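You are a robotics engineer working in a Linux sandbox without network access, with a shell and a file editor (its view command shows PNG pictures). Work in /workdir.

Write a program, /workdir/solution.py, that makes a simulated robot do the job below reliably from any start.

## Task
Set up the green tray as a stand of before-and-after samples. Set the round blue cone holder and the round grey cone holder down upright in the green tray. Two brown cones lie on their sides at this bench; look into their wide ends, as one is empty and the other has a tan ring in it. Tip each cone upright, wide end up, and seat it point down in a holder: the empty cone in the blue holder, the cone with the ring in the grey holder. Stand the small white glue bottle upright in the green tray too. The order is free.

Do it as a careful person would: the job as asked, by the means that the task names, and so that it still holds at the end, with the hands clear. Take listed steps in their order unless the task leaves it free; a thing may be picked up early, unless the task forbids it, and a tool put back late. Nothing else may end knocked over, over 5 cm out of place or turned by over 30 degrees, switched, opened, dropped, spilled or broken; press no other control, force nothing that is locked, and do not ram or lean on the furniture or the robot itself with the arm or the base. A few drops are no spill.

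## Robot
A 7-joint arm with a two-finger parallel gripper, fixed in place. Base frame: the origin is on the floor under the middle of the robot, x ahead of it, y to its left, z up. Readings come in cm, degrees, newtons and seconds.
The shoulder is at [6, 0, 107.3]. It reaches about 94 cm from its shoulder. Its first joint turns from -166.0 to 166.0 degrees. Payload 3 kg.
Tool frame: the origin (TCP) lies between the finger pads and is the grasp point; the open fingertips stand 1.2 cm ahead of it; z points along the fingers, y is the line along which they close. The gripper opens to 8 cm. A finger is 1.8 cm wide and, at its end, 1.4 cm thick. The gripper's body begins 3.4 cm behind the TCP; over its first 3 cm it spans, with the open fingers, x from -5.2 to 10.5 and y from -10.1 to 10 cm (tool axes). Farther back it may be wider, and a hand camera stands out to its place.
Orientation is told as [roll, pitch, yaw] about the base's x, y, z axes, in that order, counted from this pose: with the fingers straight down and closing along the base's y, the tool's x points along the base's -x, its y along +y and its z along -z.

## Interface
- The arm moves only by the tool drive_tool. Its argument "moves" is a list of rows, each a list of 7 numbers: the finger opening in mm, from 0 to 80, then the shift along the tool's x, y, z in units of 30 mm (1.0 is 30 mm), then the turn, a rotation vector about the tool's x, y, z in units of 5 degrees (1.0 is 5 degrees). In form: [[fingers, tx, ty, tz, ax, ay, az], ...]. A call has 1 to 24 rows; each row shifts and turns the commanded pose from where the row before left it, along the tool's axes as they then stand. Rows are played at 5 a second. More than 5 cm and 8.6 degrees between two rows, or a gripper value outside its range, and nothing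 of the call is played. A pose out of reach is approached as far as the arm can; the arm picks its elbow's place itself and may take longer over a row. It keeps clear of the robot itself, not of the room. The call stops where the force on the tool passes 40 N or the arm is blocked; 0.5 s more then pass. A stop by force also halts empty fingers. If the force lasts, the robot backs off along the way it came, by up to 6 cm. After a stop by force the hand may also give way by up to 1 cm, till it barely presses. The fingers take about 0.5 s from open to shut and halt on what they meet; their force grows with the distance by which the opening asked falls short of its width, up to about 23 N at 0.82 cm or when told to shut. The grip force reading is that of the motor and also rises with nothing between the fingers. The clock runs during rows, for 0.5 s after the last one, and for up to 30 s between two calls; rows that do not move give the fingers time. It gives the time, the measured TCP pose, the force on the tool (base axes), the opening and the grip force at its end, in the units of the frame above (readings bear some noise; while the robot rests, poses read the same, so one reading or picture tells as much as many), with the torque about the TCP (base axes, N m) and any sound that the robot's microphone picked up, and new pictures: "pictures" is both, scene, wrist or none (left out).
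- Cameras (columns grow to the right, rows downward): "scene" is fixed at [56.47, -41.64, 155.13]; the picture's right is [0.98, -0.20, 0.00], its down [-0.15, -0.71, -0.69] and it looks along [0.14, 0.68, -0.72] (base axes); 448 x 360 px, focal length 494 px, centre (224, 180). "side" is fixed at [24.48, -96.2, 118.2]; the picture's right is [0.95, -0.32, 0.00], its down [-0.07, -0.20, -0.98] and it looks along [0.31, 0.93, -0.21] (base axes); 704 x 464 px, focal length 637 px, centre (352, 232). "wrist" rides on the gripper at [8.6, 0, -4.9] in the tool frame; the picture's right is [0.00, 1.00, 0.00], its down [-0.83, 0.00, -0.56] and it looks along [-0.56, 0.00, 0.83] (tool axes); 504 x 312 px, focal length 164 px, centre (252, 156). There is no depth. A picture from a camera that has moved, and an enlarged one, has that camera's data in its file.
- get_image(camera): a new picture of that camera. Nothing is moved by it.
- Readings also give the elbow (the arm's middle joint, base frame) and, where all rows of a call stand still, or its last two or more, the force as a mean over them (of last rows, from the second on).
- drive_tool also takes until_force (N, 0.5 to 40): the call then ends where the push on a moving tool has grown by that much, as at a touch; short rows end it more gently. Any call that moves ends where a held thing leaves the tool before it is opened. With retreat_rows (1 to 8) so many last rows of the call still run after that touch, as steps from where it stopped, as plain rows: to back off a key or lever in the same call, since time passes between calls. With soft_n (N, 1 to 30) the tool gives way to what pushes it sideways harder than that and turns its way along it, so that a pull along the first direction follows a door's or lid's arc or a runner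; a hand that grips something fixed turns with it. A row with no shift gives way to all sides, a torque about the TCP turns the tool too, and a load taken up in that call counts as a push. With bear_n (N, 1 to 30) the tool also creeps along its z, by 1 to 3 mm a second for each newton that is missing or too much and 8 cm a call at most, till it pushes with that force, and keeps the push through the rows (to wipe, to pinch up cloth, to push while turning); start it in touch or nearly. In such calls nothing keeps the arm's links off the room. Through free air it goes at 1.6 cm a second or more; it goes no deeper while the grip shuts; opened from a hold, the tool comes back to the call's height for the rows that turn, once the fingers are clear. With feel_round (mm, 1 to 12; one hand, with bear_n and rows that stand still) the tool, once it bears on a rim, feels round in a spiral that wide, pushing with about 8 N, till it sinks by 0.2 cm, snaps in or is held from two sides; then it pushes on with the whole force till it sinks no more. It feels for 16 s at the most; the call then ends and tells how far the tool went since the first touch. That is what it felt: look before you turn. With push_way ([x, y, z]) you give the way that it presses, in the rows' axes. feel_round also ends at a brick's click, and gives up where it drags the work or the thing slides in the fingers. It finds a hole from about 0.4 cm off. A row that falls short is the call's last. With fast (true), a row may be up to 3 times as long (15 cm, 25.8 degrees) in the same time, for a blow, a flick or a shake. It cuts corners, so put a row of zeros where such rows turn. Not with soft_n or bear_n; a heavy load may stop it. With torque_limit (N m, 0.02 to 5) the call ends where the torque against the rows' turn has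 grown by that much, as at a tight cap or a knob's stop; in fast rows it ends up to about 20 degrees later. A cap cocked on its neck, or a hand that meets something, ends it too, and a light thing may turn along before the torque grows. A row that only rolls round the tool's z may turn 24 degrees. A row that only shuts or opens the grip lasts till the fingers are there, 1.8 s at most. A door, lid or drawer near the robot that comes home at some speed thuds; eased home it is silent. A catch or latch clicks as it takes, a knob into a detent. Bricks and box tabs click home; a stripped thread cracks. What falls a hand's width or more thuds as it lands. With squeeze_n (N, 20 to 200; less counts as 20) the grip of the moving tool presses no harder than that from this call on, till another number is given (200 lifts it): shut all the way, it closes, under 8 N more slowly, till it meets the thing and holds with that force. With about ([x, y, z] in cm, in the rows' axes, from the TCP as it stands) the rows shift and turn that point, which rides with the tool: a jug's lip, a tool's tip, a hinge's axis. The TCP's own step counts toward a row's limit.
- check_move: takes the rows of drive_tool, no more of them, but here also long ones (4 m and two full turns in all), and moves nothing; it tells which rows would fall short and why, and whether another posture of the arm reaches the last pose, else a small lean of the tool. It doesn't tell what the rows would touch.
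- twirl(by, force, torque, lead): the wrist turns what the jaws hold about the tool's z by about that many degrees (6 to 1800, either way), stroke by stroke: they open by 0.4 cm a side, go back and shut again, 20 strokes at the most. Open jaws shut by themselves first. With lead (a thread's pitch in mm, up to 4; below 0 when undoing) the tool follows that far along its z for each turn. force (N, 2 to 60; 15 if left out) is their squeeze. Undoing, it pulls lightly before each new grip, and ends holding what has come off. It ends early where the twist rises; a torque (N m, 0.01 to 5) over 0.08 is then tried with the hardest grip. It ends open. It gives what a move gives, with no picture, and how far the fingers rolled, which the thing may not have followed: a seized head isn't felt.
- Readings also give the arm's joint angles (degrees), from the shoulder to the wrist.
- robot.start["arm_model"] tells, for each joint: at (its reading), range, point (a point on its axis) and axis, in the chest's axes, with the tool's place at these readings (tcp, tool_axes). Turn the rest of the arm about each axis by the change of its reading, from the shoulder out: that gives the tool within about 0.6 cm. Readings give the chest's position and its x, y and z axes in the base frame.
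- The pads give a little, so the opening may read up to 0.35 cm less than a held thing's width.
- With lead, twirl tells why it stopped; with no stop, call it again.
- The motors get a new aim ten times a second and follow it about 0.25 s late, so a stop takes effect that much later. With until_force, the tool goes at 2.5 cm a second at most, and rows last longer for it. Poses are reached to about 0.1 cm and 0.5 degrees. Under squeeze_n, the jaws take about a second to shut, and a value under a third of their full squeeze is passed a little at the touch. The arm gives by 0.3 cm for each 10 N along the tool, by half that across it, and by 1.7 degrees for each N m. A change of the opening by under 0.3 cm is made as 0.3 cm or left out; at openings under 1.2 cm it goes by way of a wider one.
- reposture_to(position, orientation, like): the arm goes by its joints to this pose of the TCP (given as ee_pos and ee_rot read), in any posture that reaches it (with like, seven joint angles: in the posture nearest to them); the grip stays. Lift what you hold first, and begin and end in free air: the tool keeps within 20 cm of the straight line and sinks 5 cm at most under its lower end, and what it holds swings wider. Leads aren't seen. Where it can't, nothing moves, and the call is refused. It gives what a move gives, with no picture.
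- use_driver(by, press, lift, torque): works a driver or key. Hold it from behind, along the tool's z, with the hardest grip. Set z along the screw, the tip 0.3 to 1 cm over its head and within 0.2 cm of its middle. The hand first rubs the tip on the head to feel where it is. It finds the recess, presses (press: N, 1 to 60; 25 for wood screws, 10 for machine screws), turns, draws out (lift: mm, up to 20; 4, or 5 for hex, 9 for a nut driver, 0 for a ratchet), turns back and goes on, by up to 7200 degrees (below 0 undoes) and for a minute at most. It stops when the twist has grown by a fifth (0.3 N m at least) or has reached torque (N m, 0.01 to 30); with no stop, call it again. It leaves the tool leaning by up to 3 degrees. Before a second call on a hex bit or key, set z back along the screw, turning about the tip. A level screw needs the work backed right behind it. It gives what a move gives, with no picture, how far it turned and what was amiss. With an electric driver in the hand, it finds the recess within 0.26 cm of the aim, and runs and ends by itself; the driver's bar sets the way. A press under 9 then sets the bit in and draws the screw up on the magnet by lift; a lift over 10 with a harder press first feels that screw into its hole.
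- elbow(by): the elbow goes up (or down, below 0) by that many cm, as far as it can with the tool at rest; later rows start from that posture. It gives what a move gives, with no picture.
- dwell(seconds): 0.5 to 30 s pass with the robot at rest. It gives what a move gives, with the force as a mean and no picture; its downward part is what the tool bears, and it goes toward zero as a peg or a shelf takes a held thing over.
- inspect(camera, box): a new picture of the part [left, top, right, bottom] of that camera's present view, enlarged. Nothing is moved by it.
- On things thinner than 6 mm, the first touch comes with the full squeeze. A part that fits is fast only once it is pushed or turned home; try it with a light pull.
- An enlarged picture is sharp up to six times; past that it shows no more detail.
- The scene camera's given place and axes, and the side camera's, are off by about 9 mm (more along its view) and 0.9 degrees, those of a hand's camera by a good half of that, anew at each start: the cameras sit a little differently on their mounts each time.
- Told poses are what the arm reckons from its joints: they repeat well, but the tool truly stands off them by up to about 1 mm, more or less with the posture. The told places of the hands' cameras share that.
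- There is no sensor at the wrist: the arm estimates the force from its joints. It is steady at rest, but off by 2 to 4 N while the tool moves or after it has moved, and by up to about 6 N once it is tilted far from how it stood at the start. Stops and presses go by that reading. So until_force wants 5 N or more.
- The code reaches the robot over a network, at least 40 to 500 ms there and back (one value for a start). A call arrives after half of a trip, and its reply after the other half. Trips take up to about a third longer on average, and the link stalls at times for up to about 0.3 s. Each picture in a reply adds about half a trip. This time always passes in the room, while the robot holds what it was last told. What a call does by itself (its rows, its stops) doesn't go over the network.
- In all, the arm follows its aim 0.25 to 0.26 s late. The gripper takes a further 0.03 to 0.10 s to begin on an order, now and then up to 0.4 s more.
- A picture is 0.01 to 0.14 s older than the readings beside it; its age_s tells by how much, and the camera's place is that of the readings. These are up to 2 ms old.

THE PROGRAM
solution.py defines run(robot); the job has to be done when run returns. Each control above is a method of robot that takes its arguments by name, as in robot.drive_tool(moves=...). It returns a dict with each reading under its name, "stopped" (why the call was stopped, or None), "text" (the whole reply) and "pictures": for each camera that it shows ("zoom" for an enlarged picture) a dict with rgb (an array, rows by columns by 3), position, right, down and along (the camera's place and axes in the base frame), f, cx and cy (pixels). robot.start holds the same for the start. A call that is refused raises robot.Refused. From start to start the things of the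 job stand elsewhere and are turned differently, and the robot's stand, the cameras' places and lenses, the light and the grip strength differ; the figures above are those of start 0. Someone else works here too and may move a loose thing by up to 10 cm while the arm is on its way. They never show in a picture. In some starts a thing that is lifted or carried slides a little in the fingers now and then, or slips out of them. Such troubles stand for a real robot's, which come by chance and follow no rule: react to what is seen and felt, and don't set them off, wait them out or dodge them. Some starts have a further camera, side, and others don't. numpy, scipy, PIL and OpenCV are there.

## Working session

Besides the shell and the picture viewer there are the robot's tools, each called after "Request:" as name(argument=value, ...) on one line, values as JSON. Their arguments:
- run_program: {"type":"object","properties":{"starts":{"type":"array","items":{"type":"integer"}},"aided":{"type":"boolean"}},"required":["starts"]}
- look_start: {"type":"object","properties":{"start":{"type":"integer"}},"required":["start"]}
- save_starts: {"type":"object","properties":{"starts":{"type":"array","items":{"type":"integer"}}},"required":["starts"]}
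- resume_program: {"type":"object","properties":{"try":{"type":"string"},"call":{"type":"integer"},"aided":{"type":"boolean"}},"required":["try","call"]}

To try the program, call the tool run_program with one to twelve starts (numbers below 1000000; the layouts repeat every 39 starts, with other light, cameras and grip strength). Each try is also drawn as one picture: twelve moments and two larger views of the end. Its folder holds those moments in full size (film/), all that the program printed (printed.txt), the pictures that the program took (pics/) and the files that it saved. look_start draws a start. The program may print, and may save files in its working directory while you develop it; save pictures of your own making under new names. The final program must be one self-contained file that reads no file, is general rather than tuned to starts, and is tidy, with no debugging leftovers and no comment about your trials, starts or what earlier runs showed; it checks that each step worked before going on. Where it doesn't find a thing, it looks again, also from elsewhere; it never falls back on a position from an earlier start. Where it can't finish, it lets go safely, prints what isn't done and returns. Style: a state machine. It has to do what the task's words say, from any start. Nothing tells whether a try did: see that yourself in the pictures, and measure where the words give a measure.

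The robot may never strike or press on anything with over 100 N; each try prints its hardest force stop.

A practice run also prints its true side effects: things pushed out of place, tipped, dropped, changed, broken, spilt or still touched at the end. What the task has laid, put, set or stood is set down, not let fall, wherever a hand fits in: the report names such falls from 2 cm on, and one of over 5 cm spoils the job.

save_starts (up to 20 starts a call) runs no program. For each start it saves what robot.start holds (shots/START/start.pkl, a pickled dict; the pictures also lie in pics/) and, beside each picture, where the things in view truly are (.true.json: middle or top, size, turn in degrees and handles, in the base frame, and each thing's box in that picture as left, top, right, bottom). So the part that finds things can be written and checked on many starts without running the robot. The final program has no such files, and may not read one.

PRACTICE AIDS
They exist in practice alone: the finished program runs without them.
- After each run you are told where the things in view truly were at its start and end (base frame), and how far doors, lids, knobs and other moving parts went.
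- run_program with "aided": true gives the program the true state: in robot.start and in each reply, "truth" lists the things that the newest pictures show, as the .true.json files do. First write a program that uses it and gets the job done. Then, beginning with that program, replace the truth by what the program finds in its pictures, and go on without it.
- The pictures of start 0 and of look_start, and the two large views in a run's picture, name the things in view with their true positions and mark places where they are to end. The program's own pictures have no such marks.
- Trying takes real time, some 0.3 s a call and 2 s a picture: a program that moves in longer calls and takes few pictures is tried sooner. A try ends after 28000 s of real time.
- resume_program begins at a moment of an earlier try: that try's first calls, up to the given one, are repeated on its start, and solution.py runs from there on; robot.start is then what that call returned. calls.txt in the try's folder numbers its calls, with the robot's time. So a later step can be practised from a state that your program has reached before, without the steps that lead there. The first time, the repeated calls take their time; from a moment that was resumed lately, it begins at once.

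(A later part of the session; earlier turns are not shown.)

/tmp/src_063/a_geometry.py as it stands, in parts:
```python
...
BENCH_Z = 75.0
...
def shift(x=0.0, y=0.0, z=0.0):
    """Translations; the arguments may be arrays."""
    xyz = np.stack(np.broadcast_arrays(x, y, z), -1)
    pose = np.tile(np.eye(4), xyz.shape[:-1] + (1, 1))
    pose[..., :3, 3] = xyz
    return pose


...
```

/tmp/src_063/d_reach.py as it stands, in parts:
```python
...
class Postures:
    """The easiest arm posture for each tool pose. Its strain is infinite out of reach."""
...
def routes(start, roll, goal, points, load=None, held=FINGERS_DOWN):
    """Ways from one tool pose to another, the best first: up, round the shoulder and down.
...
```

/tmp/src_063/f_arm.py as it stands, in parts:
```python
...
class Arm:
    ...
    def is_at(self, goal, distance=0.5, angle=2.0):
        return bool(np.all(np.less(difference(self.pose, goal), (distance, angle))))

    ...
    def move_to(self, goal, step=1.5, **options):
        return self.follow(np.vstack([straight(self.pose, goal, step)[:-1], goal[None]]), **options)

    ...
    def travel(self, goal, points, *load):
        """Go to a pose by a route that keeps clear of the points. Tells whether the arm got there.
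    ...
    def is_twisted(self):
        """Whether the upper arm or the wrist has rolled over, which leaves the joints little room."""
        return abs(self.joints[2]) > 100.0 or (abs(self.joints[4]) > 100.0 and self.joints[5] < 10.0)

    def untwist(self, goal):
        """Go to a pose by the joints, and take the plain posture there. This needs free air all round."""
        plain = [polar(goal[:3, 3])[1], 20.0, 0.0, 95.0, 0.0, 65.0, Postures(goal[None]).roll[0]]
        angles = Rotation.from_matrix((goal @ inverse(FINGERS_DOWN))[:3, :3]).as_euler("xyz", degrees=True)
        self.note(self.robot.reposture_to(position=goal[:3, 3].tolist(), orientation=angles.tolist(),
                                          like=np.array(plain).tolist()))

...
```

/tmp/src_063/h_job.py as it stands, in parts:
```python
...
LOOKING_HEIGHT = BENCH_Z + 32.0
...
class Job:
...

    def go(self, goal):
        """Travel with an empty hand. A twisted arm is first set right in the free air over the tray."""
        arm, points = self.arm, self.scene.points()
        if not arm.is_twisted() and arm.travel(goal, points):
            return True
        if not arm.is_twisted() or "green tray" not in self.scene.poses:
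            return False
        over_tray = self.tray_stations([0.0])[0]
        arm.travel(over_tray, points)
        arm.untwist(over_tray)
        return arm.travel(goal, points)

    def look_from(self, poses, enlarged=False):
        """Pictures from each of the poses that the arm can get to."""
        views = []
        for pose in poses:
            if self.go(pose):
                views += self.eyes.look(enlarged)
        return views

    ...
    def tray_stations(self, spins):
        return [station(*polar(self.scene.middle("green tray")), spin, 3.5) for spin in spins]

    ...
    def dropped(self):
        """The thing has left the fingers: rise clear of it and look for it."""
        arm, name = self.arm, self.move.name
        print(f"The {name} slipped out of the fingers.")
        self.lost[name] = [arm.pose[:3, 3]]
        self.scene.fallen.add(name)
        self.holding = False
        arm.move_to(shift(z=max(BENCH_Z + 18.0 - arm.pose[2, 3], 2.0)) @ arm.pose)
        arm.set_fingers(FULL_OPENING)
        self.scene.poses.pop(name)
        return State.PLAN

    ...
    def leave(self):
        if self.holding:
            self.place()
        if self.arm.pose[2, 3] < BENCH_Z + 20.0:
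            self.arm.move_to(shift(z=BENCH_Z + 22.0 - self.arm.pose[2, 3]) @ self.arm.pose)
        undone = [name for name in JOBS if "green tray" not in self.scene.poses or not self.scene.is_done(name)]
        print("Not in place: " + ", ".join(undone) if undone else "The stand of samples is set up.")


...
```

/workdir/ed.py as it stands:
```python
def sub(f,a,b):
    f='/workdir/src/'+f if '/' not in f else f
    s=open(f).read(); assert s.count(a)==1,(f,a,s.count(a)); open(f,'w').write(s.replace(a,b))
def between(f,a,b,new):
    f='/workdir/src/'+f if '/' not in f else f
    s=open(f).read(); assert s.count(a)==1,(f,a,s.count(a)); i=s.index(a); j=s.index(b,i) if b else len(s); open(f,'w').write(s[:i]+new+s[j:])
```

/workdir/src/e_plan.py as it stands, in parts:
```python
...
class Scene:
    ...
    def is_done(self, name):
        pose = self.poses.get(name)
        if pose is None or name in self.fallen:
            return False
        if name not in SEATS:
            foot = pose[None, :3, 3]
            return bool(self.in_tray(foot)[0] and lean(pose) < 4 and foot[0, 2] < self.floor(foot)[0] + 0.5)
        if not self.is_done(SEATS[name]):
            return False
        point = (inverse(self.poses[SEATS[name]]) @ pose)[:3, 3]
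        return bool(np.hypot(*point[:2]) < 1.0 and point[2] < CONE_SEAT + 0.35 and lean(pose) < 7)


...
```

```bash
cd /workdir && sed -i 's/point\[2\] < CONE_SEAT + 0.35/point[2] < CONE_SEAT + 0.8/' src/e_plan.py && grep -n "CONE_SEAT + " src/*.py; bash v/show.sh runs/063_start1111/dev.txt 170 | head -90; cat src/f_arm.py
```

```text
src/e_plan.py:200:        return bool(np.hypot(*point[:2]) < 1.0 and point[2] < CONE_SEAT + 0.8 and lean(pose) < 7)
[('RLIMIT_AS', (-1, -1)), ('RLIMIT_CPU', (-1, -1)), ('RLIMIT_DATA', (-1, -1)), ('RLIMIT_RSS', (-1, -1))]
survey -> IDENTIFY pic=7 M234/340 [-0.5 -0.3 -0.58 -0.68 -0.67 0.32] 2668
 green tray [12.97 70.94 77.5 ] 
 blue holder [46.96 73.1 77.6 ] 
 first cone [ 7.62 63.58 77.15] 
 second cone [45.26 59.57 76.75] 
 grey holder [33.02 60.88 77.6 ] 
 glue bottle [58.37 71.6 80.4 ] 
identify -> PLAN pic=9
plan -> APPROACH pic=9 M238/340 grey holder final=1 | r66.6 a66 z78.7 tilt12 to69 | r79.4 a85 z79.1 tilt12 to15
 slid 0.16 0.0
carry -> PLACE pic=13 M238/340
place -> PLAN pic=14 M238/340
plan -> APPROACH pic=14 M238/340 ring cone final=1 | r68.0 a88 z79.8 tilt31 to124 | r78.3 a85 z85.8 tilt55 to2
 travel FAILED r78.3 a84 z92.0 tilt55 to53 from r78.3 a85 z92.1 tilt55 to1
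 track grey holder HIDDEN 
carry -> PLACE pic=19 M238/340
place -> PLAN pic=20 M238/340
plan -> APPROACH pic=20 M238/340 ring cone final=1 | r68.0 a88 z79.8 tilt29 to111 | r78.3 a84 z85.8 tilt62 to53
 track grey holder HIDDEN 
carry -> PLACE pic=24 M238/340
place -> PLAN pic=25 M238/340
plan -> APPROACH pic=25 M238/340 blue holder final=1 | r83.8 a61 z78.9 tilt24 to-31 | r64.1 a79 z79.3 tilt24 to-120
 travel FAILED r80.0 a62 z88.9 tilt24 to-33 from r72.9 a78 z91.2 tilt62 to59
approach -> PLAN pic=25 M238/340
plan -> APPROACH pic=25 M238/340 glue bottle final=1 | r88.3 a54 z79.6 tilt36 to-13 | r70.9 a84 z80.0 tilt36 to0
 travel FAILED r82.0 a55 z88.5 tilt36 to-14 from r72.9 a78 z91.2 tilt62 to59
approach -> PLAN pic=25 M238/340
plan -> APPROACH pic=25 M238/340 glue bottle final=1 | r88.3 a54 z79.6 tilt36 to-13 | r70.9 a84 z80.0 tilt36 to0
 travel FAILED r82.0 a55 z88.5 tilt36 to-14 from r72.9 a78 z91.2 tilt62 to59
approach -> PLAN pic=25 M238/340
plan -> APPROACH pic=25 M238/340 blue holder final=1 | r83.7 a61 z78.9 tilt24 to-1 | r63.2 a84 z79.3 tilt24 to-150
 travel FAILED r79.3 a61 z88.9 tilt24 to-1 from r72.9 a78 z91.2 tilt62 to59
approach -> PLAN pic=25 M238/340
plan -> APPROACH pic=25 M238/340 blue holder final=1 | r83.8 a61 z78.7 tilt12 to-16 | r63.1 a84 z79.1 tilt12 to15
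 STOP stopped in row 6: the held thing left the tool; the commanded pose is now the measured one [0.5, 1.7, 0.9]
 travel FAILED r63.1 a84 z80.6 tilt12 to15 from r78.7 a61 z85.9 tilt12 to-14
carry -> PLAN pic=28 M238/340
plan -> SEARCH pic=28 M238/340 blue holder final=1 | r83.7 a61 z78.7 tilt12 to-16 | r63.1 a84 z79.1 tilt12 to15
search -> PLAN pic=30
plan -> APPROACH pic=30 M238/340 glue bottle final=1 | r88.6 a54 z82.5 tilt38 to-13 | r71.9 a80 z82.9 tilt38 to0
carry -> PLACE pic=34 M238/340
place -> PLAN pic=35 M238/340
plan -> APPROACH pic=35 M238/340 blue holder final=1 | r83.8 a60 z78.7 tilt12 to-13 | r63.1 a84 z79.1 tilt12 to0
 slid 0.17 0.0
carry -> PLACE pic=39 M238/340
place -> PLAN pic=40 M238/340
plan -> APPROACH pic=40 M238/340 empty cone final=1 | r72.3 a53 z79.4 tilt45 to90 | r62.2 a84 z85.9 tilt32 to-12
 slid 0.72 4.2
carry -> PLACE pic=44 M238/340
place -> PLAN pic=45 M238/340
plan -> REVIEW pic=45 M238/340 
review -> PLAN pic=47
plan -> LEAVE pic=47 M238/340 
leave -> None pic=47 M238/340 


# ---------------------------------------------------------------- the arm

FELL_SHORT = "the arm fell short"


class Arm:
    """Moves the tool along lists of poses and keeps the latest readings."""
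    ROWS = 24

    def __init__(self, robot):
        self.robot = robot
        self.ordered = FULL_OPENING
        self.note(robot.start)

    def note(self, reply):
        roll, pitch, yaw = reply["ee_rot"]
        self.pose = (shift(*reply["ee_pos"]) @ turn("z", yaw) @ turn("y", pitch) @ turn("x", roll)
                     @ FINGERS_DOWN)
        self.opening, self.joints = reply["opening"], reply["joint angles"]
        self.roll = self.joints[6] + self.joints[4] * np.cos(np.radians(self.joints[5]))
        return reply["stopped"]

    def rows(self, way):
        steps = inverse(np.vstack([self.pose[None], way[:-1]])) @ way
        turns = Rotation.from_matrix(steps[:, :3, :3]).as_rotvec(degrees=True)
        return np.column_stack([np.full(len(way), 10 * self.ordered), steps[:, :3, 3] / 3, turns / 5]).tolist()

    def is_at(self, goal, distance=0.5, angle=2.0):
        return bool(np.all(np.less(difference(self.pose, goal), (distance, angle))))

    def follow(self, way, **options):
        """Drive through the poses and come to rest. Tells why the arm stopped early, if it did."""
        way = np.vstack([way, way[-1:], way[-1:]])
        while len(way):
            way = np.vstack([straight(self.pose, way[0], 4.0)[:-1], way])
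            stopped = self.note(self.robot.drive_tool(moves=self.rows(way[:self.ROWS]), **options))
            if stopped:
                return stopped
            if not self.is_at(way[:self.ROWS][-1], 3.0, 12.0):
                return FELL_SHORT
            way = way[self.ROWS:]
        return None

    def move_to(self, goal, step=1.5, **options):
        return self.follow(np.vstack([straight(self.pose, goal, step)[:-1], goal[None]]), **options)

    def reaches(self, way):
        """Whether the arm can follow the poses, going by their first stretch and by a sample of them all."""
        parts = [way[:self.ROWS]]
        if len(way) > self.ROWS:
            parts.append(way[np.linspace(0, len(way) - 1, self.ROWS).astype(int)])
        try:
            return all("every row is in reach" in self.robot.check_move(moves=self.rows(part))["text"]
                       for part in parts)
        except self.robot.Refused:
            return False

    def travel(self, goal, points, *load):
        """Go to a pose by a route that keeps clear of the points. Tells whether the arm got there.
        If a joint comes to its end on the way, the arm goes back the way it came."""
        if self.is_at(goal):
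            return True
        start = self.pose
        way = next(filter(self.reaches, routes(start, self.roll, goal, points, *load)[:8]), None)
        if way is None:
            return False
        stopped = self.follow(way)
        if stopped == FELL_SHORT:
            got_to = np.argmin([np.dot(difference(self.pose, pose), [1.0, 0.3]) for pose in way])
            self.follow(np.vstack([way[:got_to][::-1], start[None]]))
        return not stopped and self.is_at(goal, 1.0, 4.0)

    def is_twisted(self):
        """Whether the upper arm or the wrist has rolled over, which leaves the joints little room."""
        return abs(self.joints[2]) > 100.0 or (abs(self.joints[4]) > 100.0 and self.joints[5] < 10.0)

    def untwist(self, goal):
        """Go to a pose by the joints, and take the plain posture there. This needs free air all round."""
        plain = [polar(goal[:3, 3])[1], 20.0, 0.0, 95.0, 0.0, 65.0, Postures(goal[None]).roll[0]]
        angles = Rotation.from_matrix((goal @ inverse(FINGERS_DOWN))[:3, :3]).as_euler("xyz", degrees=True)
        self.note(self.robot.reposture_to(position=goal[:3, 3].tolist(), orientation=angles.tolist(),
                                          like=np.array(plain).tolist()))

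    def is_empty(self):
        """Whether the fingers, once they have come to rest, are shut on nothing."""
        self.set_fingers(0.0)
        return self.opening < 0.1

    def set_fingers(self, opening):
        self.ordered = opening
        self.note(self.robot.drive_tool(moves=self.rows(np.array([self.pose] * 3))))
```

```bash
cd /workdir && cat src/d_reach.py
```

```text
# ---------------------------------------------------------------- reach and clearance

SHOULDER = np.array([6.0, 0.0, 107.3])
UPPER_ARM, FOREARM, FOREARM_KINK = 32.66, 39.28, np.radians(12.1)
WRIST_BEHIND, WRIST_ASIDE = 20.7, 8.8           # the wrist's place from the TCP and the tool's axis
ROLLS = np.linspace(-203.0, 113.0, 56)          # readings of the last joint that are tried
ARM_BALLS = np.array([[0, -0.5], [0, 4], [0, 8], [9, 7], [18, 4], [27, 0]])  # up the forearm, leftward
ARM_RADIUS = 5.3


def polar(points):
    """Distance and bearing from the shoulder, seen from above."""
    away = points - SHOULDER
    return np.hypot(away[..., 0], away[..., 1]), heading(away)


def from_polar(radius, bearing, z):
    return shift(SHOULDER[0] + radius * np.cos(np.radians(bearing)),
                 SHOULDER[1] + radius * np.sin(np.radians(bearing)), z)


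def excess(value, start, width):
    """A cost that is nil up to start and has grown to one a width later."""
    return (np.maximum(value - start, 0.0) / width) ** 2


class Postures:
    """The easiest arm posture for each tool pose. Its strain is infinite out of reach."""

    def __init__(self, tools):
        batches = map(self.solve, np.array_split(tools, len(tools) // 1000 + 1))
        self.strain, self.roll, self.balls = map(np.concatenate, zip(*batches))

    @staticmethod
    def solve(tools):
        """The strain, the last joint's reading, and balls that cover the wrist and the forearm."""
        x, y, z, tcp = (tools[:, None, :3, k].astype(np.float32) for k in range(4))
        roll = np.radians(ROLLS, dtype=np.float32)[:, None]
        outward = np.sin(roll) * y - np.cos(roll) * x
        hinge = np.cross(outward, z)
        wrist = tcp - WRIST_BEHIND * z - WRIST_ASIDE * outward - SHOULDER.astype(np.float32)
        span = np.sqrt(dot(wrist, wrist))
        along = wrist / span[..., None]
        left = unit(np.cross(UP.astype(np.float32), along))
        up = np.cross(along, left)
        cosine = (span ** 2 + FOREARM ** 2 - UPPER_ARM ** 2) / (2 * span * FOREARM)
        bend = np.arccos(np.clip(cosine, -1, 1)) + FOREARM_KINK

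        # The elbow swings out of the upright plane till the forearm is square to the wrist's hinge.
        a, b = dot(up, hinge), dot(left, hinge)
        ratio = dot(along, hinge) / np.tan(bend) / np.maximum(np.hypot(a, b), 1e-6)
        middle = np.arctan2(b, a)
        swing = middle - np.sign(middle) * np.arccos(np.clip(ratio, -1, 1))
        cos, sin = np.cos(swing)[..., None], np.sin(swing)[..., None]
        up, left = cos * up + sin * left, cos * left - sin * up
        forearm = np.cos(bend)[..., None] * along - np.sin(bend)[..., None] * up
        spin = np.degrees(np.arccos(np.clip(dot(left, hinge), -1, 1)))
        flex = np.degrees(np.arctan2(dot(np.cross(forearm, z), hinge), dot(forearm, z)))
        swing = np.abs(np.degrees(swing))

        strain = ((swing / 20) ** 2 + (spin / 80) ** 2 + excess(-flex, 12, 12) + excess(span, 70.0, 1.5)
                  + excess(np.abs(ROLLS + 45), 0, 300) + excess(np.abs(ROLLS + 45), 140, 18))
        strain[(span > UPPER_ARM + FOREARM - 0.1) | (np.abs(ratio) > 1) | (swing > 70)
               | (spin > 155) | (flex < -32)] = np.inf
        row, best = np.arange(len(tools))[:, None], strain.argmin(1)[:, None]

        # The arm picks its own posture, so the balls cover those near the easiest as well.
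        near = np.clip(best + np.array([-12, -6, 0, 6, 12]), 0, len(ROLLS) - 1)
        near = np.where(np.isfinite(strain[row, near]), near, best)
        wrist, forearm, hinge = (vectors[row, near][:, :, None] for vectors in (wrist, forearm, hinge))
        balls = SHOULDER + wrist - ARM_BALLS[:, :1] * forearm + ARM_BALLS[:, 1:] * hinge
        return strain.min(1), ROLLS[best[:, 0]], balls.reshape(len(tools), near.shape[1] * len(ARM_BALLS), 3)


def flips(rolls):
    """How often the easiest posture jumps along a series of poses."""
    return np.sum(np.abs(np.diff(rolls, axis=0)) > 50.0, axis=0)


def arm_gaps(balls, points):
    """The least distance from the wrist and the forearm to the points and to the bench."""
    distances = KDTree(points).query(balls, distance_upper_bound=ARM_RADIUS + HORIZON)[0]
    return np.minimum(np.minimum(distances, balls[..., 2] - BENCH_Z).min(-1) - ARM_RADIUS, HORIZON)


def crowding(gaps, least=0.5, ample=2.5):
    """The cost of passing close to something."""
    return np.where(gaps < least, np.inf, 4.0 * excess(-gaps, -ample, ample - least))


class Stances:
    """Tool poses that the hand comes in to along its fingers, and what they cost."""

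    def __init__(self, tools, floor, fixed, cost=0.0):
        self.tools, flat = tools, tools.reshape(-1, 4, 4)
        cost = (cost + crowding(HAND.lowest(tools) - floor, 0.25, 1.0)).ravel()
        index = np.flatnonzero(np.isfinite(cost))
        postures = Postures(flat[index])
        reached = postures.strain < 6.0
        cost[index] += np.where(reached, postures.strain + excess(postures.strain, 2.0, 1.2), np.inf)
        self.index, self.balls = index[reached], postures.balls[reached]
        self.roll = np.zeros(tools.shape[:-2])
        self.roll.flat[index] = postures.roll

        # The hand has to come in and to rise from there without the wrist flipping over.
        backed = Postures(flat[self.index] @ shift(z=-HOVER))
        raised = Postures(shift(z=7.0) @ flat[self.index])
        rolls = np.array([backed.roll, postures.roll[reached], raised.roll])
        cost[self.index] += 0.3 * (backed.strain + np.minimum(raised.strain, 8.0)) + 3.0 * flips(rolls)
        self.cost = cost.reshape(tools.shape[:-2]) + self.crowding(fixed)
        usable = np.isfinite(self.cost.ravel()[self.index])
        self.index, self.balls = self.index[usable], self.balls[usable]

    def crowding(self, points):
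        """What each pose costs more if there are such points to keep clear of."""
        cost = np.zeros(self.tools.shape[:-2], np.float32)
        if len(self.index) and len(points):
            gaps = HAND_ON_ITS_WAY_IN.gaps(self.tools.reshape(-1, 4, 4)[self.index], points)
            cost.flat[self.index] = crowding(np.minimum(gaps, arm_gaps(self.balls, points)))
        return cost


# ---------------------------------------------------------------- routes

def swing_and_twist(pose):
    """A pose's lean (a rotation vector in its own axes) and then its turn about the vertical."""
    swing = unit(np.cross(pose[2, :3], UP)) * lean(pose)
    return swing, heading((pose @ twist(-swing))[:3, 0])


def straight(a, b, step=3.0):
    """Tool poses on the short way from a to b, without a."""
    distance, angle = difference(a, b)
    if distance + angle < 1e-6:
        return np.empty((0, 4, 4))
    share = np.linspace(0.0, 1.0, int(max(distance / step, angle / 6.0)) + 2)[1:, None]
    rotvec = Rotation.from_matrix(a[:3, :3].T @ b[:3, :3]).as_rotvec(degrees=True)
    return shift(*(share * (b - a)[:3, 3]).T) @ a @ twist(share * rotvec)


def sweep(a, b, frame, roll_change):
    """Tool poses from a to b round the shoulder, such that a frame in the hand leans evenly."""
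    ends = []
    for pose in (a @ frame, b @ frame):
        swing, spin = swing_and_twist(pose)
        ends.append(np.array([*polar(pose[:3, 3]), pose[2, 3], spin, *swing]))
    change = ends[1] - ends[0]
    change[3] = wrap(change[3], change[1] - roll_change)
    count = max(np.linalg.norm([change[0], np.radians(change[1]) * ends[0][0], change[2]]) / 2.5,
                np.linalg.norm(change[3:]) / 6.0)
    values = ends[0] + np.linspace(0.0, 1.0, int(count) + 2)[1:, None] * change
    return from_polar(*values.T[:3]) @ turn("z", values[:, 3]) @ twist(values[:, 4:]) @ inverse(frame)


def passing_cost(gaps, least=0.5):
    """The cost of the gaps of each part along a route. A part may only be in a tight spot while it
    leaves the start or enters the goal, and not tighter than it is there."""
    def leaving(gaps):
        return np.logical_and.accumulate((gaps < least) & (gaps > gaps[:, :1] - 0.3), axis=1)

    excused = leaving(gaps) | leaving(gaps[:, ::-1])[:, ::-1]
    return crowding(np.where(excused, least, gaps).min(0), least).sum()


def routes(start, roll, goal, points, load=None, held=FINGERS_DOWN):
    """Ways from one tool pose to another, the best first: up, round the shoulder and down.

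    A load is a shape at the pose `held` in the hand; it is carried as low as is safe, and
    never by a way on which the wrist would have to flip over.
    """
    def raised(tool, height, reach):
        place = (tool @ held)[:3, 3]
        radius, bearing = polar(place)
        there = from_polar(min(radius, reach), bearing, max(place[2], BENCH_Z + height))
        return shift(z=there[2, 3] - place[2]) @ tool, shift(*(there[:3, 3] - place)) @ tool

    roll_change = Postures(goal[None]).roll[0] - roll
    found = {}
    heights = (1.0, 3.5, 7.0, 9.5, 13.5, 18.0) if load else (12.0, 17.0, 22.0, 28.0)
    for height, reach in itertools.product(heights, (100.0, 74.0, 64.0)):
        (up, drawn_in), (above, near) = raised(start, height, reach), raised(goal, height, reach)
        way = np.vstack([start[None], straight(start, up), straight(up, drawn_in),
                         sweep(drawn_in, near, held, roll_change), straight(near, above), straight(above, goal)])
        key, postures = way.round(2).tobytes(), Postures(way)
        jumps = flips(postures.roll[np.isfinite(postures.strain)])
        if key in found or np.isinf(postures.strain[2:]).any() or (load and jumps):
            continue
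        gaps = [HAND.gaps(way, points), HAND.lowest(way) - BENCH_Z + 1.0, arm_gaps(postures.balls, points)]
        if load:
            gaps += [load.gaps(way @ held, points) + 0.3, 5.0 * (load.lowest(way @ held) - BENCH_Z) + 1.0]
        cost = passing_cost(np.array(gaps)) + np.minimum(postures.strain, 8.0).mean()
        if np.isfinite(cost):
            found[key] = (cost + 2.0 * jumps + 0.02 * len(way) + 0.1 * height, way[1:])
    return [way for _, way in sorted(found.values(), key=lambda entry: entry[0])]


def viewpoints(target, direction, mount, points, distance=14.0):
    """Tool poses whose camera looks at a target from about a direction, the best first."""
    bearing, tilt, spin = grid(np.arange(0.0, 360.0, 30.0), [0.0, 15.0, 30.0], np.arange(0.0, 360.0, 30.0))
    tools = (shift(*target) @ turn("z", bearing) @ turn("y", -tilt) @ FINGERS_DOWN @ turn("z", spin)
             @ shift(2.0, 0.0, -distance))[(tilt > 0) | (bearing == 0)]
    off = np.degrees(np.arccos(np.clip(unit((tools @ mount)[:, :3, 3] - target) @ unit(direction), -1, 1)))
    cost = Stances(tools, BENCH_Z + 4.0, points, (off / 20) ** 2 + (180.0 - lean(tools)) / 40).cost
    return tools[np.argsort(cost)[:np.isfinite(cost).sum()]]
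```

```bash
cd /workdir && grep -c "travel FAILED" runs/0{40,44,47,52,53,54,63}*/dev.txt | grep -v ":0"; grep -n -B1 -A6 "travel FAILED" runs/063_start1111/dev.txt | cut -c1-200 | sed -n 1,70p; cat exp/devlog.py
```

```text
runs/040_start348/dev.txt:3
runs/040_start349/dev.txt:1
runs/040_start350/dev.txt:1
runs/040_start352/dev.txt:2
runs/040_start356/dev.txt:1
runs/044_start362/dev.txt:5
runs/044_start365/dev.txt:1
runs/044_start366/dev.txt:7
runs/044_start368/dev.txt:1
runs/044_start370/dev.txt:2
runs/052_start388/dev.txt:4
runs/052_start393/dev.txt:1
runs/052_start395/dev.txt:2
runs/053_start396/dev.txt:1
runs/053_start400/dev.txt:2
runs/053_start404/dev.txt:1
runs/054_start400/dev.txt:1
runs/063_start1015/dev.txt:1
runs/063_start1025/dev.txt:3
runs/063_start1034/dev.txt:2
runs/063_start1083/dev.txt:3
runs/063_start1103/dev.txt:3
runs/063_start1111/dev.txt:6
29-carry    -> CARRY    t=123 cpu=0.2 pic=17 M238/340  op 6.97 q [ 66  50  32  96  39 -24 -56]
30:      travel FAILED r78.3 a84 z92.0 tilt55 to53 from r78.3 a85 z92.1 tilt55 to1
31-carry    -> CARRY    t=128 cpu=0.5 pic=18 M238/340  op 6.97 q [ 77  55   7  72  18  75 -25]
32-      track grey holder HIDDEN 
33-carry    -> PLACE    t=129 cpu=0.2 pic=19 M238/340  op 6.97 q [ 77  55   7  72  18  75 -25]
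34-      touch z=79.90 [0.0, -0.4, 1.6]
35-place    -> PLAN     t=134 cpu=0.3 pic=20 M238/340  op 7.99 q [ 74  59   8  52  16  90 -23]
36-plan     -> APPROACH t=134 cpu=2.0 pic=20 M238/340 ring cone final=1 | r68.0 a88 z79.8 tilt29 to111 | r78.3 a84 z85.8 tilt62 to53
--
44-plan     -> APPROACH t=180 cpu=1.4 pic=25 M238/340 blue holder final=1 | r83.8 a61 z78.9 tilt24 to-31 | r64.1 a79 z79.3 tilt24 to-120
45:      travel FAILED r80.0 a62 z88.9 tilt24 to-33 from r72.9 a78 z91.2 tilt62 to59
46-approach -> PLAN     t=180 cpu=0.0 pic=25 M238/340  op 7.99 q [ 98  46 -38  96 102  74  54]
47-plan     -> APPROACH t=180 cpu=1.4 pic=25 M238/340 glue bottle final=1 | r88.3 a54 z79.6 tilt36 to-13 | r70.9 a84 z80.0 tilt36 to0
48:      travel FAILED r82.0 a55 z88.5 tilt36 to-14 from r72.9 a78 z91.2 tilt62 to59
49-approach -> PLAN     t=180 cpu=0.0 pic=25 M238/340  op 7.99 q [ 98  46 -38  96 102  74  54]
50-plan     -> APPROACH t=180 cpu=1.4 pic=25 M238/340 glue bottle final=1 | r88.3 a54 z79.6 tilt36 to-13 | r70.9 a84 z80.0 tilt36 to0
51:      travel FAILED r82.0 a55 z88.5 tilt36 to-14 from r72.9 a78 z91.2 tilt62 to59
52-approach -> PLAN     t=180 cpu=0.0 pic=25 M238/340  op 7.99 q [ 98  46 -38  96 102  74  54]
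53-plan     -> APPROACH t=180 cpu=1.1 pic=25 M238/340 blue holder final=1 | r83.7 a61 z78.9 tilt24 to-1 | r63.2 a84 z79.3 tilt24 to-150
54:      travel FAILED r79.3 a61 z88.9 tilt24 to-1 from r72.9 a78 z91.2 tilt62 to59
55-approach -> PLAN     t=180 cpu=0.0 pic=25 M238/340  op 7.99 q [ 98  46 -38  96 102  74  54]
56-plan     -> APPROACH t=180 cpu=1.7 pic=25 M238/340 blue holder final=1 | r83.8 a61 z78.7 tilt12 to-16 | r63.1 a84 z79.1 tilt12 to15
57-approach -> GRASP    t=193 cpu=0.3 pic=26 M238/340  op 7.99 q [ 90  71 -56  57  55  63  -1]
58-grasp    -> CARRY    t=203 cpu=0.2 pic=27 M238/340 op 5.70
59-      STOP stopped in row 6: the held thing left the tool; the commanded pose is now the measured one [0.5, 1.7, 0.9]
60:      travel FAILED r63.1 a84 z80.6 tilt12 to15 from r78.7 a61 z85.9 tilt12 to-14
61-carry    -> CARRY    t=205 cpu=0.4 pic=28 M238/340  op 0.00 q [ 96  69 -56  71  58  56  -7]
62-carry    -> PLAN     t=210 cpu=0.0 pic=28 M238/340  op 7.96 q [ 97  63 -58  71  54  60  -6]
63-plan     -> SEARCH   t=210 cpu=0.0 pic=28 M238/340 blue holder final=1 | r83.7 a61 z78.7 tilt12 to-16 | r63.1 a84 z79.1 tilt12 to15
64-      find blue holder True 
65-search   -> PLAN     t=216 cpu=1.1 pic=30 M238/340 [-0.52 -0.17 -0.56 -0.53 -0.64  0.32] 2668
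66-      green tray [12.98 70.97 77.5 ] 


# ======== development wrapper (not part of the final program)
def run(robot):
    import pickle, time, traceback, resource, faulthandler
    np.set_printoptions(suppress=True,precision=2,linewidth=200)
    out=open('dev.txt','w'); LOG=[]; last={}
    faulthandler.enable(out)
    print([(k,resource.getrlimit(getattr(resource,k))) for k in ('RLIMIT_AS','RLIMIT_CPU','RLIMIT_DATA','RLIMIT_RSS')],file=out)
    def P(*a): print(*a,file=out,flush=True)
    def tp(T):
        o={}
        for t in T or []:
            n=t['name']
            if n=='green packing tray':
                c=t.get('top',t.get('centre')); o['green tray']=np.array([c[0],c[1],77.5]),t
            if n in('blue cone holder','grey cone holder'):
                c=np.array(t.get('top',t.get('centre'))); hs=[h for h in T if h['name']=='cone holder']
                h=min(hs,key=lambda h:np.linalg.norm(h['centre']-c)) if hs else None
                if h and np.linalg.norm(h['centre']-c)<3: o[n[:4]+' holder']=np.array(h['centre']),h
            if n=='glue bottle': o[n]=np.array(t['centre']),t
            if n in('brown cone','finished cone') and t['centre'][2]>70: o['empty cone' if n[0]=='b' else 'ring cone']=np.array(t['centre']),t
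        return o
    class R:
        Refused=robot.Refused; start=robot.start
        def __getattr__(s,k):
            def f(**kw):
                o=getattr(robot,k)(**kw)
                if k in('get_image','inspect'):
                    last['truth']=tp(o.get('truth')); LOG.append(dict(pic=list(o['pictures'].values())[0],truth=o.get('truth'),state=last.get('state'),opening=job.arm.opening,error=job.eyes.error,poses=dict(job.scene.poses),move=job.move and {**vars(job.move),"tow":None}))
                elif k=='check_move':
                    if 'every row' not in o['text']: P('      check:',o['text'].split('truth')[0][:260].replace('\n',' '))
                else:
                    last['o']=o
                    if o['stopped'] and 'as was asked' not in o['stopped']: P('      STOP',o['stopped'][:200],o['ft_force'])
                    elif o['stopped']: P('      touch z=%.2f'%o['ee_pos'][2],o['ft_force'])
                return o
            return f
    def desc(T):
        r,a=polar(T[:3,3]); z=T[:3,2]
        return 'r%.1f a%.0f z%.1f tilt%.0f to%.0f'%(r,a,T[2,3],np.degrees(np.arccos(min(1,-z[2]))),wrap(heading(z)-a))
    def off(name):
        t=last.get('truth',{}).get(name)
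        if t is None or name not in job.scene.poses: return ''
        p=job.scene.poses[name]; sh=SHAPES[name]; c=apply(p,np.array([[0,0,sh.middle[2]]]))[0]
        per={TRAY:180,HOLDER:60,BOTTLE:180,CONE:60}[sh]
        return '%s err %s yaw %.0f tilt %.0f/%s'%(name[:5],c-t[0],(heading(p[:3,0])-t[1].get('yaw',0)+per/2)%per-per/2,lean(p),t[1].get('tilt'))
    job=Job(R())
    def wrapstate(n):
        g=getattr(job,n)
        def f():
            last['state']=n; t=time.process_time(); s=g(); o=last.get('o',robot.start); m=job.move
            x=''
            if n=='plan' and m: x='%s final=%d | %s | %s'%(m.name,m.final,desc(m.origin@m.grip),desc(m.goal@m.grip))
            if n in('approach','carry','place') and m: x=off(m.name)+' op %.2f q %s'%(job.arm.opening,np.round(o['joint angles']).astype(int))
            if n=='tow': x='%s op %.2f'%(desc(job.arm.pose),job.arm.opening)
            if n=='grasp': x='op %.2f'%job.arm.opening
            if n in('survey','identify','review','search'): x='%s %s\n      '%(job.eyes.error,len(job.scene.furniture))+'\n      '.join('%s %s %s'%(k,job.scene.middle(k),off(k)) for k in job.scene.poses)
        setattr(job,n,f)
    for n in 'survey identify plan approach grasp carry tow place search review leave'.split(): wrapstate(n)
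    def spy(obj,n,fmt):
        g=getattr(obj,n)
        def f(*a,**k):
            r=g(*a,**k); x=fmt(r,*a,**k)
            if x: P('     ',x)
            return r
        setattr(obj,n,f)
    spy(job.eyes,'track',lambda r,name,v,closely=False: r.name not in('SAME','HIDDEN') or (closely and r.name!='SAME') and 1 and '' if False else ('track %s %s %s'%(name,r.name,off(name)) if r.name in('MOVED','GONE') or (closely and r.name=='HIDDEN') else ''))
    spy(job.eyes,'find',lambda r,name,*a,**k: '' if r and last['state']=='survey' else 'find %s %s %s'%(name,r,off(name) if r else ''))
    spy(job.eyes,'grip_now',lambda r,name,g,v: '' if r is g else 'slid %.2f %.1f'%difference(inverse(r),inverse(g)))
    spy(job.eyes,'ring_evidence',lambda r,name,v: 'ring %s %s'%(name,r))
    spy(job.arm,'untwist',lambda r,g: 'UNTWIST %s'%np.round(job.arm.joints))
    spy(job.arm,'travel',lambda r,g,*a: '' if r else 'travel FAILED %s from %s'%(desc(g),desc(job.arm.pose)))
    try: job.run()
    except Exception: P(traceback.format_exc()); raise
    finally: pickle.dump(dict(start=robot.start,log=LOG,furniture=job.scene.furniture),open('data.pkl','wb'))grep: runs/047*/dev.txt: No such file or directory
```

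```bash
cd /workdir && for f in runs/0{44,52,53,54,63}*/dev.txt; do grep -A1 "travel FAILED" $f | grep -v '^--' | awk -v f=$f '/travel FAILED/{t=$0; getline; gsub(/ +/," ",t); print substr(f,6,13), t, "=>", $1,$2,$3}'; done | cut -c1-170; grep -h -c "check:" runs/063*/dev.txt
```

```text
044_start362/  travel FAILED r66.2 a83 z81.3 tilt45 to73 from r89.5 a56 z80.6 tilt44 to3 => travel FAILED r66.3
044_start362/  travel FAILED r66.0 a84 z81.3 tilt45 to58 from r89.5 a56 z80.6 tilt44 to3 => travel FAILED r66.5
044_start362/  travel FAILED r65.9 a84 z81.3 tilt45 to43 from r89.5 a56 z80.6 tilt44 to3 => carry -> CARRY
044_start365/  travel FAILED r77.2 a63 z81.4 tilt42 to-2 from r80.1 a62 z81.3 tilt42 to-0 => carry -> CARRY
044_start366/  travel FAILED r70.6 a38 z81.5 tilt44 to97 from r78.4 a-1 z80.5 tilt44 to1 => travel FAILED r70.2
044_start366/  travel FAILED r70.0 a42 z81.5 tilt44 to82 from r78.4 a-1 z80.5 tilt44 to1 => travel FAILED r70.1
044_start366/  travel FAILED r69.9 a42 z81.5 tilt44 to67 from r78.4 a-1 z80.5 tilt44 to1 => travel FAILED r69.8
044_start366/  travel FAILED r68.7 a-5 z86.3 tilt51 to110 from r70.4 a38 z90.1 tilt0 to86 => approach -> PLAN
044_start368/  travel FAILED r56.8 a83 z92.4 tilt30 to28 from r56.8 a83 z94.9 tilt31 to18 => carry -> CARRY
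044_start370/  travel FAILED r79.4 a85 z80.6 tilt12 to15 from r66.7 a66 z88.1 tilt12 to67 => carry -> CARRY
044_start370/  travel FAILED r63.1 a84 z80.6 tilt12 to19 from r77.2 a68 z88.3 tilt12 to-1 => carry -> CARRY
052_start388/  travel FAILED r66.3 a84 z81.3 tilt45 to75 from r89.3 a53 z80.6 tilt44 to-10 => travel FAILED r66.4
052_start388/  travel FAILED r66.2 a84 z81.3 tilt45 to60 from r89.3 a53 z80.6 tilt44 to-10 => travel FAILED r66.6
052_start393/  travel FAILED r63.8 a32 z81.4 tilt36 to-135 from r86.8 a9 z89.0 tilt36 to-16 => carry -> CARRY
052_start395/  travel FAILED r75.7 a39 z80.6 tilt0 to180 from r65.7 a21 z88.1 tilt0 to73 => carry -> CARRY
052_start395/  travel FAILED r64.1 a38 z107.0 tilt0 to0 from r70.9 a4 z95.1 tilt40 to-5 => UNTWIST [36. 16.
053_start396/  travel FAILED r71.1 a73 z81.0 tilt34 to105 from r83.4 a59 z88.7 tilt34 to24 => carry -> CARRY
053_start400/  travel FAILED r79.7 a80 z100.0 tilt0 to161 from r73.2 a77 z100.0 tilt0 to148 => find second cone
053_start400/  travel FAILED r81.3 a56 z87.7 tilt40 to-9 from r77.3 a84 z93.1 tilt48 to66 => approach -> PLAN
053_start404/  travel FAILED r70.8 a88 z80.8 tilt24 to45 from r81.7 a61 z86.0 tilt24 to-14 => carry -> CARRY
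054_start400/  travel FAILED r72.4 a85 z81.0 tilt40 to-0 from r86.2 a59 z88.7 tilt40 to-10 => carry -> CARRY
063_start1015  travel FAILED r79.5 a85 z80.6 tilt12 to15 from r67.4 a67 z88.3 tilt12 to69 => carry -> CARRY
063_start1025  travel FAILED r66.3 a84 z81.5 tilt44 to75 from r89.6 a56 z80.6 tilt44 to1 => travel FAILED r66.2
063_start1025  travel FAILED r66.4 a84 z81.5 tilt44 to90 from r89.6 a56 z80.6 tilt44 to1 => carry -> CARRY
063_start1034  travel FAILED r62.8 a84 z107.0 tilt0 to0 from r51.1 a84 z95.0 tilt32 to-4 => check: would fall
063_start1034  travel FAILED r66.4 a87 z107.0 tilt0 to-93 from r51.1 a84 z95.0 tilt32 to-4 => review -> PLAN
063_start1083  travel FAILED r71.8 a38 z80.6 tilt0 to15 from r71.9 a31 z85.7 tilt0 to-102 => carry -> CARRY
063_start1083  travel FAILED r71.6 a38 z81.2 tilt32 to15 from r71.4 a-3 z88.9 tilt32 to-76 => carry -> CARRY
063_start1083  travel FAILED r67.6 a-4 z87.2 tilt45 to102 from r66.0 a37 z89.0 tilt32 to16 => approach -> PLAN
063_start1103  travel FAILED r66.1 a84 z81.5 tilt44 to75 from r89.6 a56 z80.6 tilt44 to-9 => travel FAILED r66.2
063_start1103  travel FAILED r66.0 a84 z81.5 tilt44 to60 from r89.6 a56 z80.6 tilt44 to-9 => carry -> CARRY
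063_start1111  travel FAILED r78.3 a84 z92.0 tilt55 to53 from r78.3 a85 z92.1 tilt55 to1 => carry -> CARRY
063_start1111  travel FAILED r80.0 a62 z88.9 tilt24 to-33 from r72.9 a78 z91.2 tilt62 to59 => approach -> PLAN
063_start1111  travel FAILED r82.0 a55 z88.5 tilt36 to-14 from r72.9 a78 z91.2 tilt62 to59 => approach -> PLAN
063_start1111  travel FAILED r82.0 a55 z88.5 tilt36 to-14 from r72.9 a78 z91.2 tilt62 to59 => approach -> PLAN
063_start1111  travel FAILED r79.3 a61 z88.9 tilt24 to-1 from r72.9 a78 z91.2 tilt62 to59 => approach -> PLAN
063_start1111  travel FAILED r63.1 a84 z80.6 tilt12 to15 from r78.7 a61 z85.9 tilt12 to-14 => carry -> CARRY
0
0
0
9
0
0
0
0
0
0
0
0
```

```bash
cd /workdir && tail -32 runs/063_start1034/dev.txt | cut -c1-330; grep -n "" runs/063_start1034/calls.txt | tail -22 | cut -c1-150; grep -B6 -A12 "travel FAILED r81.3" runs/053_start400/dev.txt | cut -c1-200
```

```text
carry    -> CARRY    t=223 cpu=0.4 pic=27 M238/341  op 5.26 q [103  30 -16 126  29  14 -22]
carry    -> PLACE    t=225 cpu=0.3 pic=28 M238/341  op 5.26 q [103  31 -16 126  29  14 -22]
      touch z=79.10 [0.4, -1.5, -0.1]
place    -> PLAN     t=231 cpu=0.2 pic=29 M238/341  op 7.99 q [110  15 -26 134  16  22 -12]
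plan     -> APPROACH t=231 cpu=0.1 pic=29 M238/341 empty cone final=1 | r68.4 a51 z79.4 tilt45 to92 | r56.9 a83 z85.9 tilt32 to-1
approach -> GRASP    t=236 cpu=0.1 pic=30 M238/341  op 7.99 q [ 52  52 -26  77  61  85   3]
grasp    -> CARRY    t=246 cpu=0.1 pic=31 M238/341 op 6.96
carry    -> CARRY    t=253 cpu=0.3 pic=32 M238/341  op 6.96 q [ 93  13  -4 140  35  -6 -28]
carry    -> PLACE    t=255 cpu=0.3 pic=33 M238/341  op 6.96 q [ 98  14  -8 140  35  -7 -26]
      touch z=85.72 [-1.7, -0.4, 3.9]
place    -> PLAN     t=263 cpu=0.2 pic=34 M238/341  op 7.97 q [160   4 -68 151  41  -5 -28]
plan     -> REVIEW   t=263 cpu=0.0 pic=34 M238/341 
      check: would fall short: row 1, 2, 3, 4, 5, 6, 7 (row 1: joint 1 at its end (1 is at the shoulder); short by 2.1 cm and 4.0 degrees; another posture of the arm reaches the last pose)
      check: would fall short: row 1, 2, 3, 4, 5 (row 1: joint 1 at its end (1 is at the shoulder); short by 1.8 cm and 0.0 degrees; another posture of the arm reaches the last pose)
      check: would fall short: row 1, 2, 3, 4 (row 1: joint 1 at its end (1 is at the shoulder); short by 2.5 cm and 0.0 degrees; another posture of the arm reaches the last pose)
      travel FAILED r62.8 a84 z107.0 tilt0 to0 from r51.1 a84 z95.0 tilt32 to-4
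      check: would fall short: row 1, 2, 3, 4, 5, 6, 7 (row 1: joint 1 at its end (1 is at the shoulder); short by 1.0 cm and 4.0 degrees; another posture of the arm reaches the last pose)
      check: would fall short: row 1, 2, 3, 4, 5, 6, 7 (row 1: joint 1 at its end (1 is at the shoulder); short by 0.9 cm and 4.0 degrees; another posture of the arm reaches the last pose)
      check: would fall short: row 1, 2, 3, 4, 5, 6, 7, 8, 9, 10 (row 1: joint 1 at its end (1 is at the shoulder); short by 1.8 cm and 0.0 degrees; another posture of the arm reaches the last pose)
      check: would fall short: row 1, 2, 3, 4, 5, 6, 7, 8, 9, 10 (row 1: joint 1 at its end (1 is at the shoulder); short by 1.8 cm and 0.0 degrees; another posture of the arm reaches the last pose)
      check: would fall short: row 1, 2, 3, 4 (row 1: joint 1 at its end (1 is at the shoulder); short by 2.5 cm and 0.0 degrees; another posture of the arm reaches the last pose)
      check: would fall short: row 1, 2, 3, 4, 5, 6 (row 1: joint 1 at its end (1 is at the shoulder); short by 2.5 cm and 0.0 degrees; another posture of the arm reaches the last pose)
      travel FAILED r66.4 a87 z107.0 tilt0 to-93 from r51.1 a84 z95.0 tilt32 to-4
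review   -> PLAN     t=263 cpu=0.1 pic=34 M238/341 [-0.35  0.27 -0.58 -0.11 -0.25 -0.01] 2853
      green tray [12.91 65.98 77.5 ] 
      blue holder [12.81 57.72 78.  ] 
      grey holder [12.85 74.04 78.  ] 
      glue bottle [12.86 66.12 80.8 ] 
      empty cone [12.79 57.7  80.76] 
      ring cone [12.86 74.01 80.75] 
plan     -> LEAVE    t=263 cpu=0.0 pic=34 M238/341 
leave    -> None     t=266 cpu=0.0 pic=34 M238/341 
116:116 243.3 s drive_tool
117:117 244.9 s drive_tool
118:118 246.4 s drive_tool
119:119 246.7 s get_image
120:120 247.3 s check_move
121:121 252.7 s drive_tool
122:122 252.9 s get_image
123:123 254.7 s drive_tool
124:124 258.4 s drive_tool
125:125 259.9 s drive_tool
126:126 262.6 s drive_tool
127:127 262.9 s get_image
128:128 263.4 s check_move
129:129 263.6 s check_move
130:130 263.9 s check_move
131:131 264.2 s check_move
132:132 264.4 s check_move
133:133 264.6 s check_move
134:134 264.9 s check_move
135:135 265.1 s check_move
136:136 265.4 s check_move
137:137 266.3 s drive_tool
      track grey holder HIDDEN 
carry    -> PLACE    t=296 cpu=0.1 pic=44 M231/243  op 7.00 q [107  61 -44  68  93  72  72]
      touch z=85.91 [-0.6, 0.7, 2.6]
      touch z=85.90 [-0.1, 0.5, 3.8]
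place    -> PLAN     t=304 cpu=0.1 pic=45 M231/243  op 7.99 q [105  55 -46  77  91  77  66]
plan     -> APPROACH t=304 cpu=1.2 pic=45 M231/243 glue bottle final=1 | r88.3 a56 z79.3 tilt40 to-9 | r72.9 a86 z79.7 tilt40 to15
      travel FAILED r81.3 a56 z87.7 tilt40 to-9 from r77.3 a84 z93.1 tilt48 to66
approach -> PLAN     t=304 cpu=0.0 pic=45 M231/243  op 7.99 q [105  55 -46  77  91  77  66]
plan     -> APPROACH t=304 cpu=1.2 pic=45 M231/243 glue bottle final=1 | r88.3 a55 z79.3 tilt48 to36 | r73.1 a85 z79.7 tilt48 to90
approach -> GRASP    t=311 cpu=0.4 pic=46 M231/243  op 7.99 q [ 80  66 -49  76 108  56  80]
grasp    -> CARRY    t=321 cpu=0.3 pic=47 M231/243 op 3.10
      slid 2.03 1.9
carry    -> CARRY    t=329 cpu=0.6 pic=48 M231/243  op 3.07 q [ 96  72 -41  62  87  91  48]
carry    -> PLACE    t=330 cpu=0.4 pic=49 M231/243  op 3.07 q [ 96  72 -40  61  87  91  49]
      touch z=79.56 [-0.5, 0.3, 1.0]
      touch z=79.56 [-1.1, 0.0, 2.0]
place    -> PLAN     t=336 cpu=0.3 pic=50 M231/243  op 7.99 q [ 87  70 -42  54  83  99  52]
plan     -> APPROACH t=336 cpu=0.9 pic=50 M231/243 blue holder final=1 | r81.1 a63 z78.7 tilt12 to16 | r64.9 a85 z79.1 tilt12 to0
approach -> GRASP    t=345 cpu=0.3 pic=51 M231/243  op 7.99 q [ 96  65 -56  70  62  62 -42]
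```

```bash
cd /workdir && cat > /tmp/e1.py <<'E'
from ed import *
between('h_job.py','    def go(self, goal):','    def look_from(', '''    def go(self, goal):
        """Travel with an empty hand. An arm that is twisted, or that finds no way on from where it is,
        is first set right in the free air over the tray."""
        arm, points, start = self.arm, self.scene.points(), self.arm.pose
        if not arm.is_twisted() and arm.travel(goal, points):
            return True
        if "green tray" not in self.scene.poses:
            return False
        over_tray = self.tray_stations([0.0])[0]
        stuck = arm.is_at(start, 1.0, 4.0) and routes(over_tray, Postures(over_tray[None]).roll[0], goal, points)
        if not (stuck or arm.is_twisted()):
            return False
        if not arm.travel(over_tray, points):
            arm.rise_to(LOOKING_HEIGHT)
        arm.untwist(over_tray)
        return arm.travel(goal, points)

''')
sub('f_arm.py','''    def reaches(self, way):''','''    def rise_to(self, height):
        """Go straight up to a height, unless the tool is higher already."""
        if self.pose[2, 3] < height:
            self.move_to(shift(z=height - self.pose[2, 3]) @ self.pose)

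    def reaches(self, way):''')
sub('h_job.py','''        arm.move_to(shift(z=max(BENCH_Z + 18.0 - arm.pose[2, 3], 2.0)) @ arm.pose)
''','''        arm.rise_to(max(BENCH_Z + 18.0, arm.pose[2, 3] + 2.0))
''')
sub('h_job.py','''        if self.arm.pose[2, 3] < BENCH_Z + 20.0:
            self.arm.move_to(shift(z=BENCH_Z + 22.0 - self.arm.pose[2, 3]) @ self.arm.pose)
''','''        self.arm.rise_to(BENCH_Z + 22.0)
''')
E
cat ed.py; PYTHONPATH=. python /tmp/e1.py; sed -n 28,62p src/h_job.py; cat exp/resume.py; awk '$2>176 && $2<183' runs/063_start1111/calls.txt; bash mkr.sh 063_start1034 33 PLAN
```

```text
def sub(f,a,b):
    f='/workdir/src/'+f if '/' not in f else f
    s=open(f).read(); assert s.count(a)==1,(f,a,s.count(a)); open(f,'w').write(s.replace(a,b))
def between(f,a,b,new):
    f='/workdir/src/'+f if '/' not in f else f
    s=open(f).read(); assert s.count(a)==1,(f,a,s.count(a)); i=s.index(a); j=s.index(b,i) if b else len(s); open(f,'w').write(s[:i]+new+s[j:])
        self.stations, self.surveyed = [], []

    def run(self):
        state = State.SURVEY
        for _ in range(MOST_STEPS):
            try:
                state = getattr(self, state.name.lower())()
            except self.robot.Refused as refusal:
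                print(f"The robot refused a call: {refusal}")
                state = State.CARRY if self.holding else State.PLAN if self.scene.poses else State.LEAVE
            if state is State.LEAVE:
                break
        self.leave()

    # ---- looking

    def go(self, goal):
        """Travel with an empty hand. An arm that is twisted, or that finds no way on from where it is,
        is first set right in the free air over the tray."""
        arm, points, start = self.arm, self.scene.points(), self.arm.pose
        if not arm.is_twisted() and arm.travel(goal, points):
            return True
        if "green tray" not in self.scene.poses:
            return False
        over_tray = self.tray_stations([0.0])[0]
        stuck = arm.is_at(start, 1.0, 4.0) and routes(over_tray, Postures(over_tray[None]).roll[0], goal, points)
        if not (stuck or arm.is_twisted()):
            return False
        if not arm.travel(over_tray, points):
            arm.rise_to(LOOKING_HEIGHT)
        arm.untwist(over_tray)
        return arm.travel(goal, points)

    def look_from(self, poses, enlarged=False):
        """Pictures from each of the poses that the arm can get to."""


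# ======== development: begin from a logged moment
import pickle as _pk
_init = Job.__init__
def _resume(self, robot):
    d = _pk.load(open('/workdir/runs/%s/data.pkl' % RESUME[0], 'rb')); e = d['log'][RESUME[1]]
    start = robot.start
    robot.start = d['start']; _init(self, robot); robot.start = start
    o = robot.dwell(seconds=0.5); self.arm.note(o)
    self.scene.poses = dict(e['poses']); self.scene.furniture = d['furniture']; self.eyes.error = e['error']
    self.move = e['move'] and Move(**{k:v for k,v in e['move'].items() if k!='tow'}); self.holding = RESUME[2] == 'CARRY'
    if self.holding: self.arm.ordered = 0.0
    first = next(x for x in d['log'] if x['state'] == 'identify')['poses']
    self.scene.bench = np.vstack([apply(pose, SHAPES[n].corners[SHAPES[n].corners[:, 2] == 0])[:, :2] for n, pose in first.items()])
    b = polar(self.scene.middle("green tray"))[1]
    self.stations = [station(62.0, b - o) for o in (19.0, 38.0, 55.0, -19.0, -38.0)]
Job.__init__ = _resume
Job.survey = lambda self: State[RESUME[2]]
_resume0 = Job.__init__
def _resume1(self, robot):
    _resume0(self, robot)
    d = _pk.load(open('/workdir/runs/%s/data.pkl' % RESUME[0], 'rb'))
    vs = [View(x['pic'], self.eyes.mount) for x in d['log'][:3]]
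    for v in vs: v.take_off(self.eyes.cast)
    b = polar(self.scene.middle("green tray"))[1]
    self.eyes.balance(vs, from_polar(*grid(np.arange(60.0, 90.0, 2.0), b - np.arange(15.0, 32.0)), BENCH_Z)[:, :3, 3])
    if RESUME[2] == 'SEARCH':
        n = self.move.name; self.lost[n] = [self.arm.pose[:3, 3]]; self.scene.fallen.add(n); self.scene.tries[n] += 1; self.scene.poses.pop(n, None)
Job.__init__ = _resume1
87 177.3 s drive_tool
88 179.5 s drive_tool
89 179.6 s get_image
```

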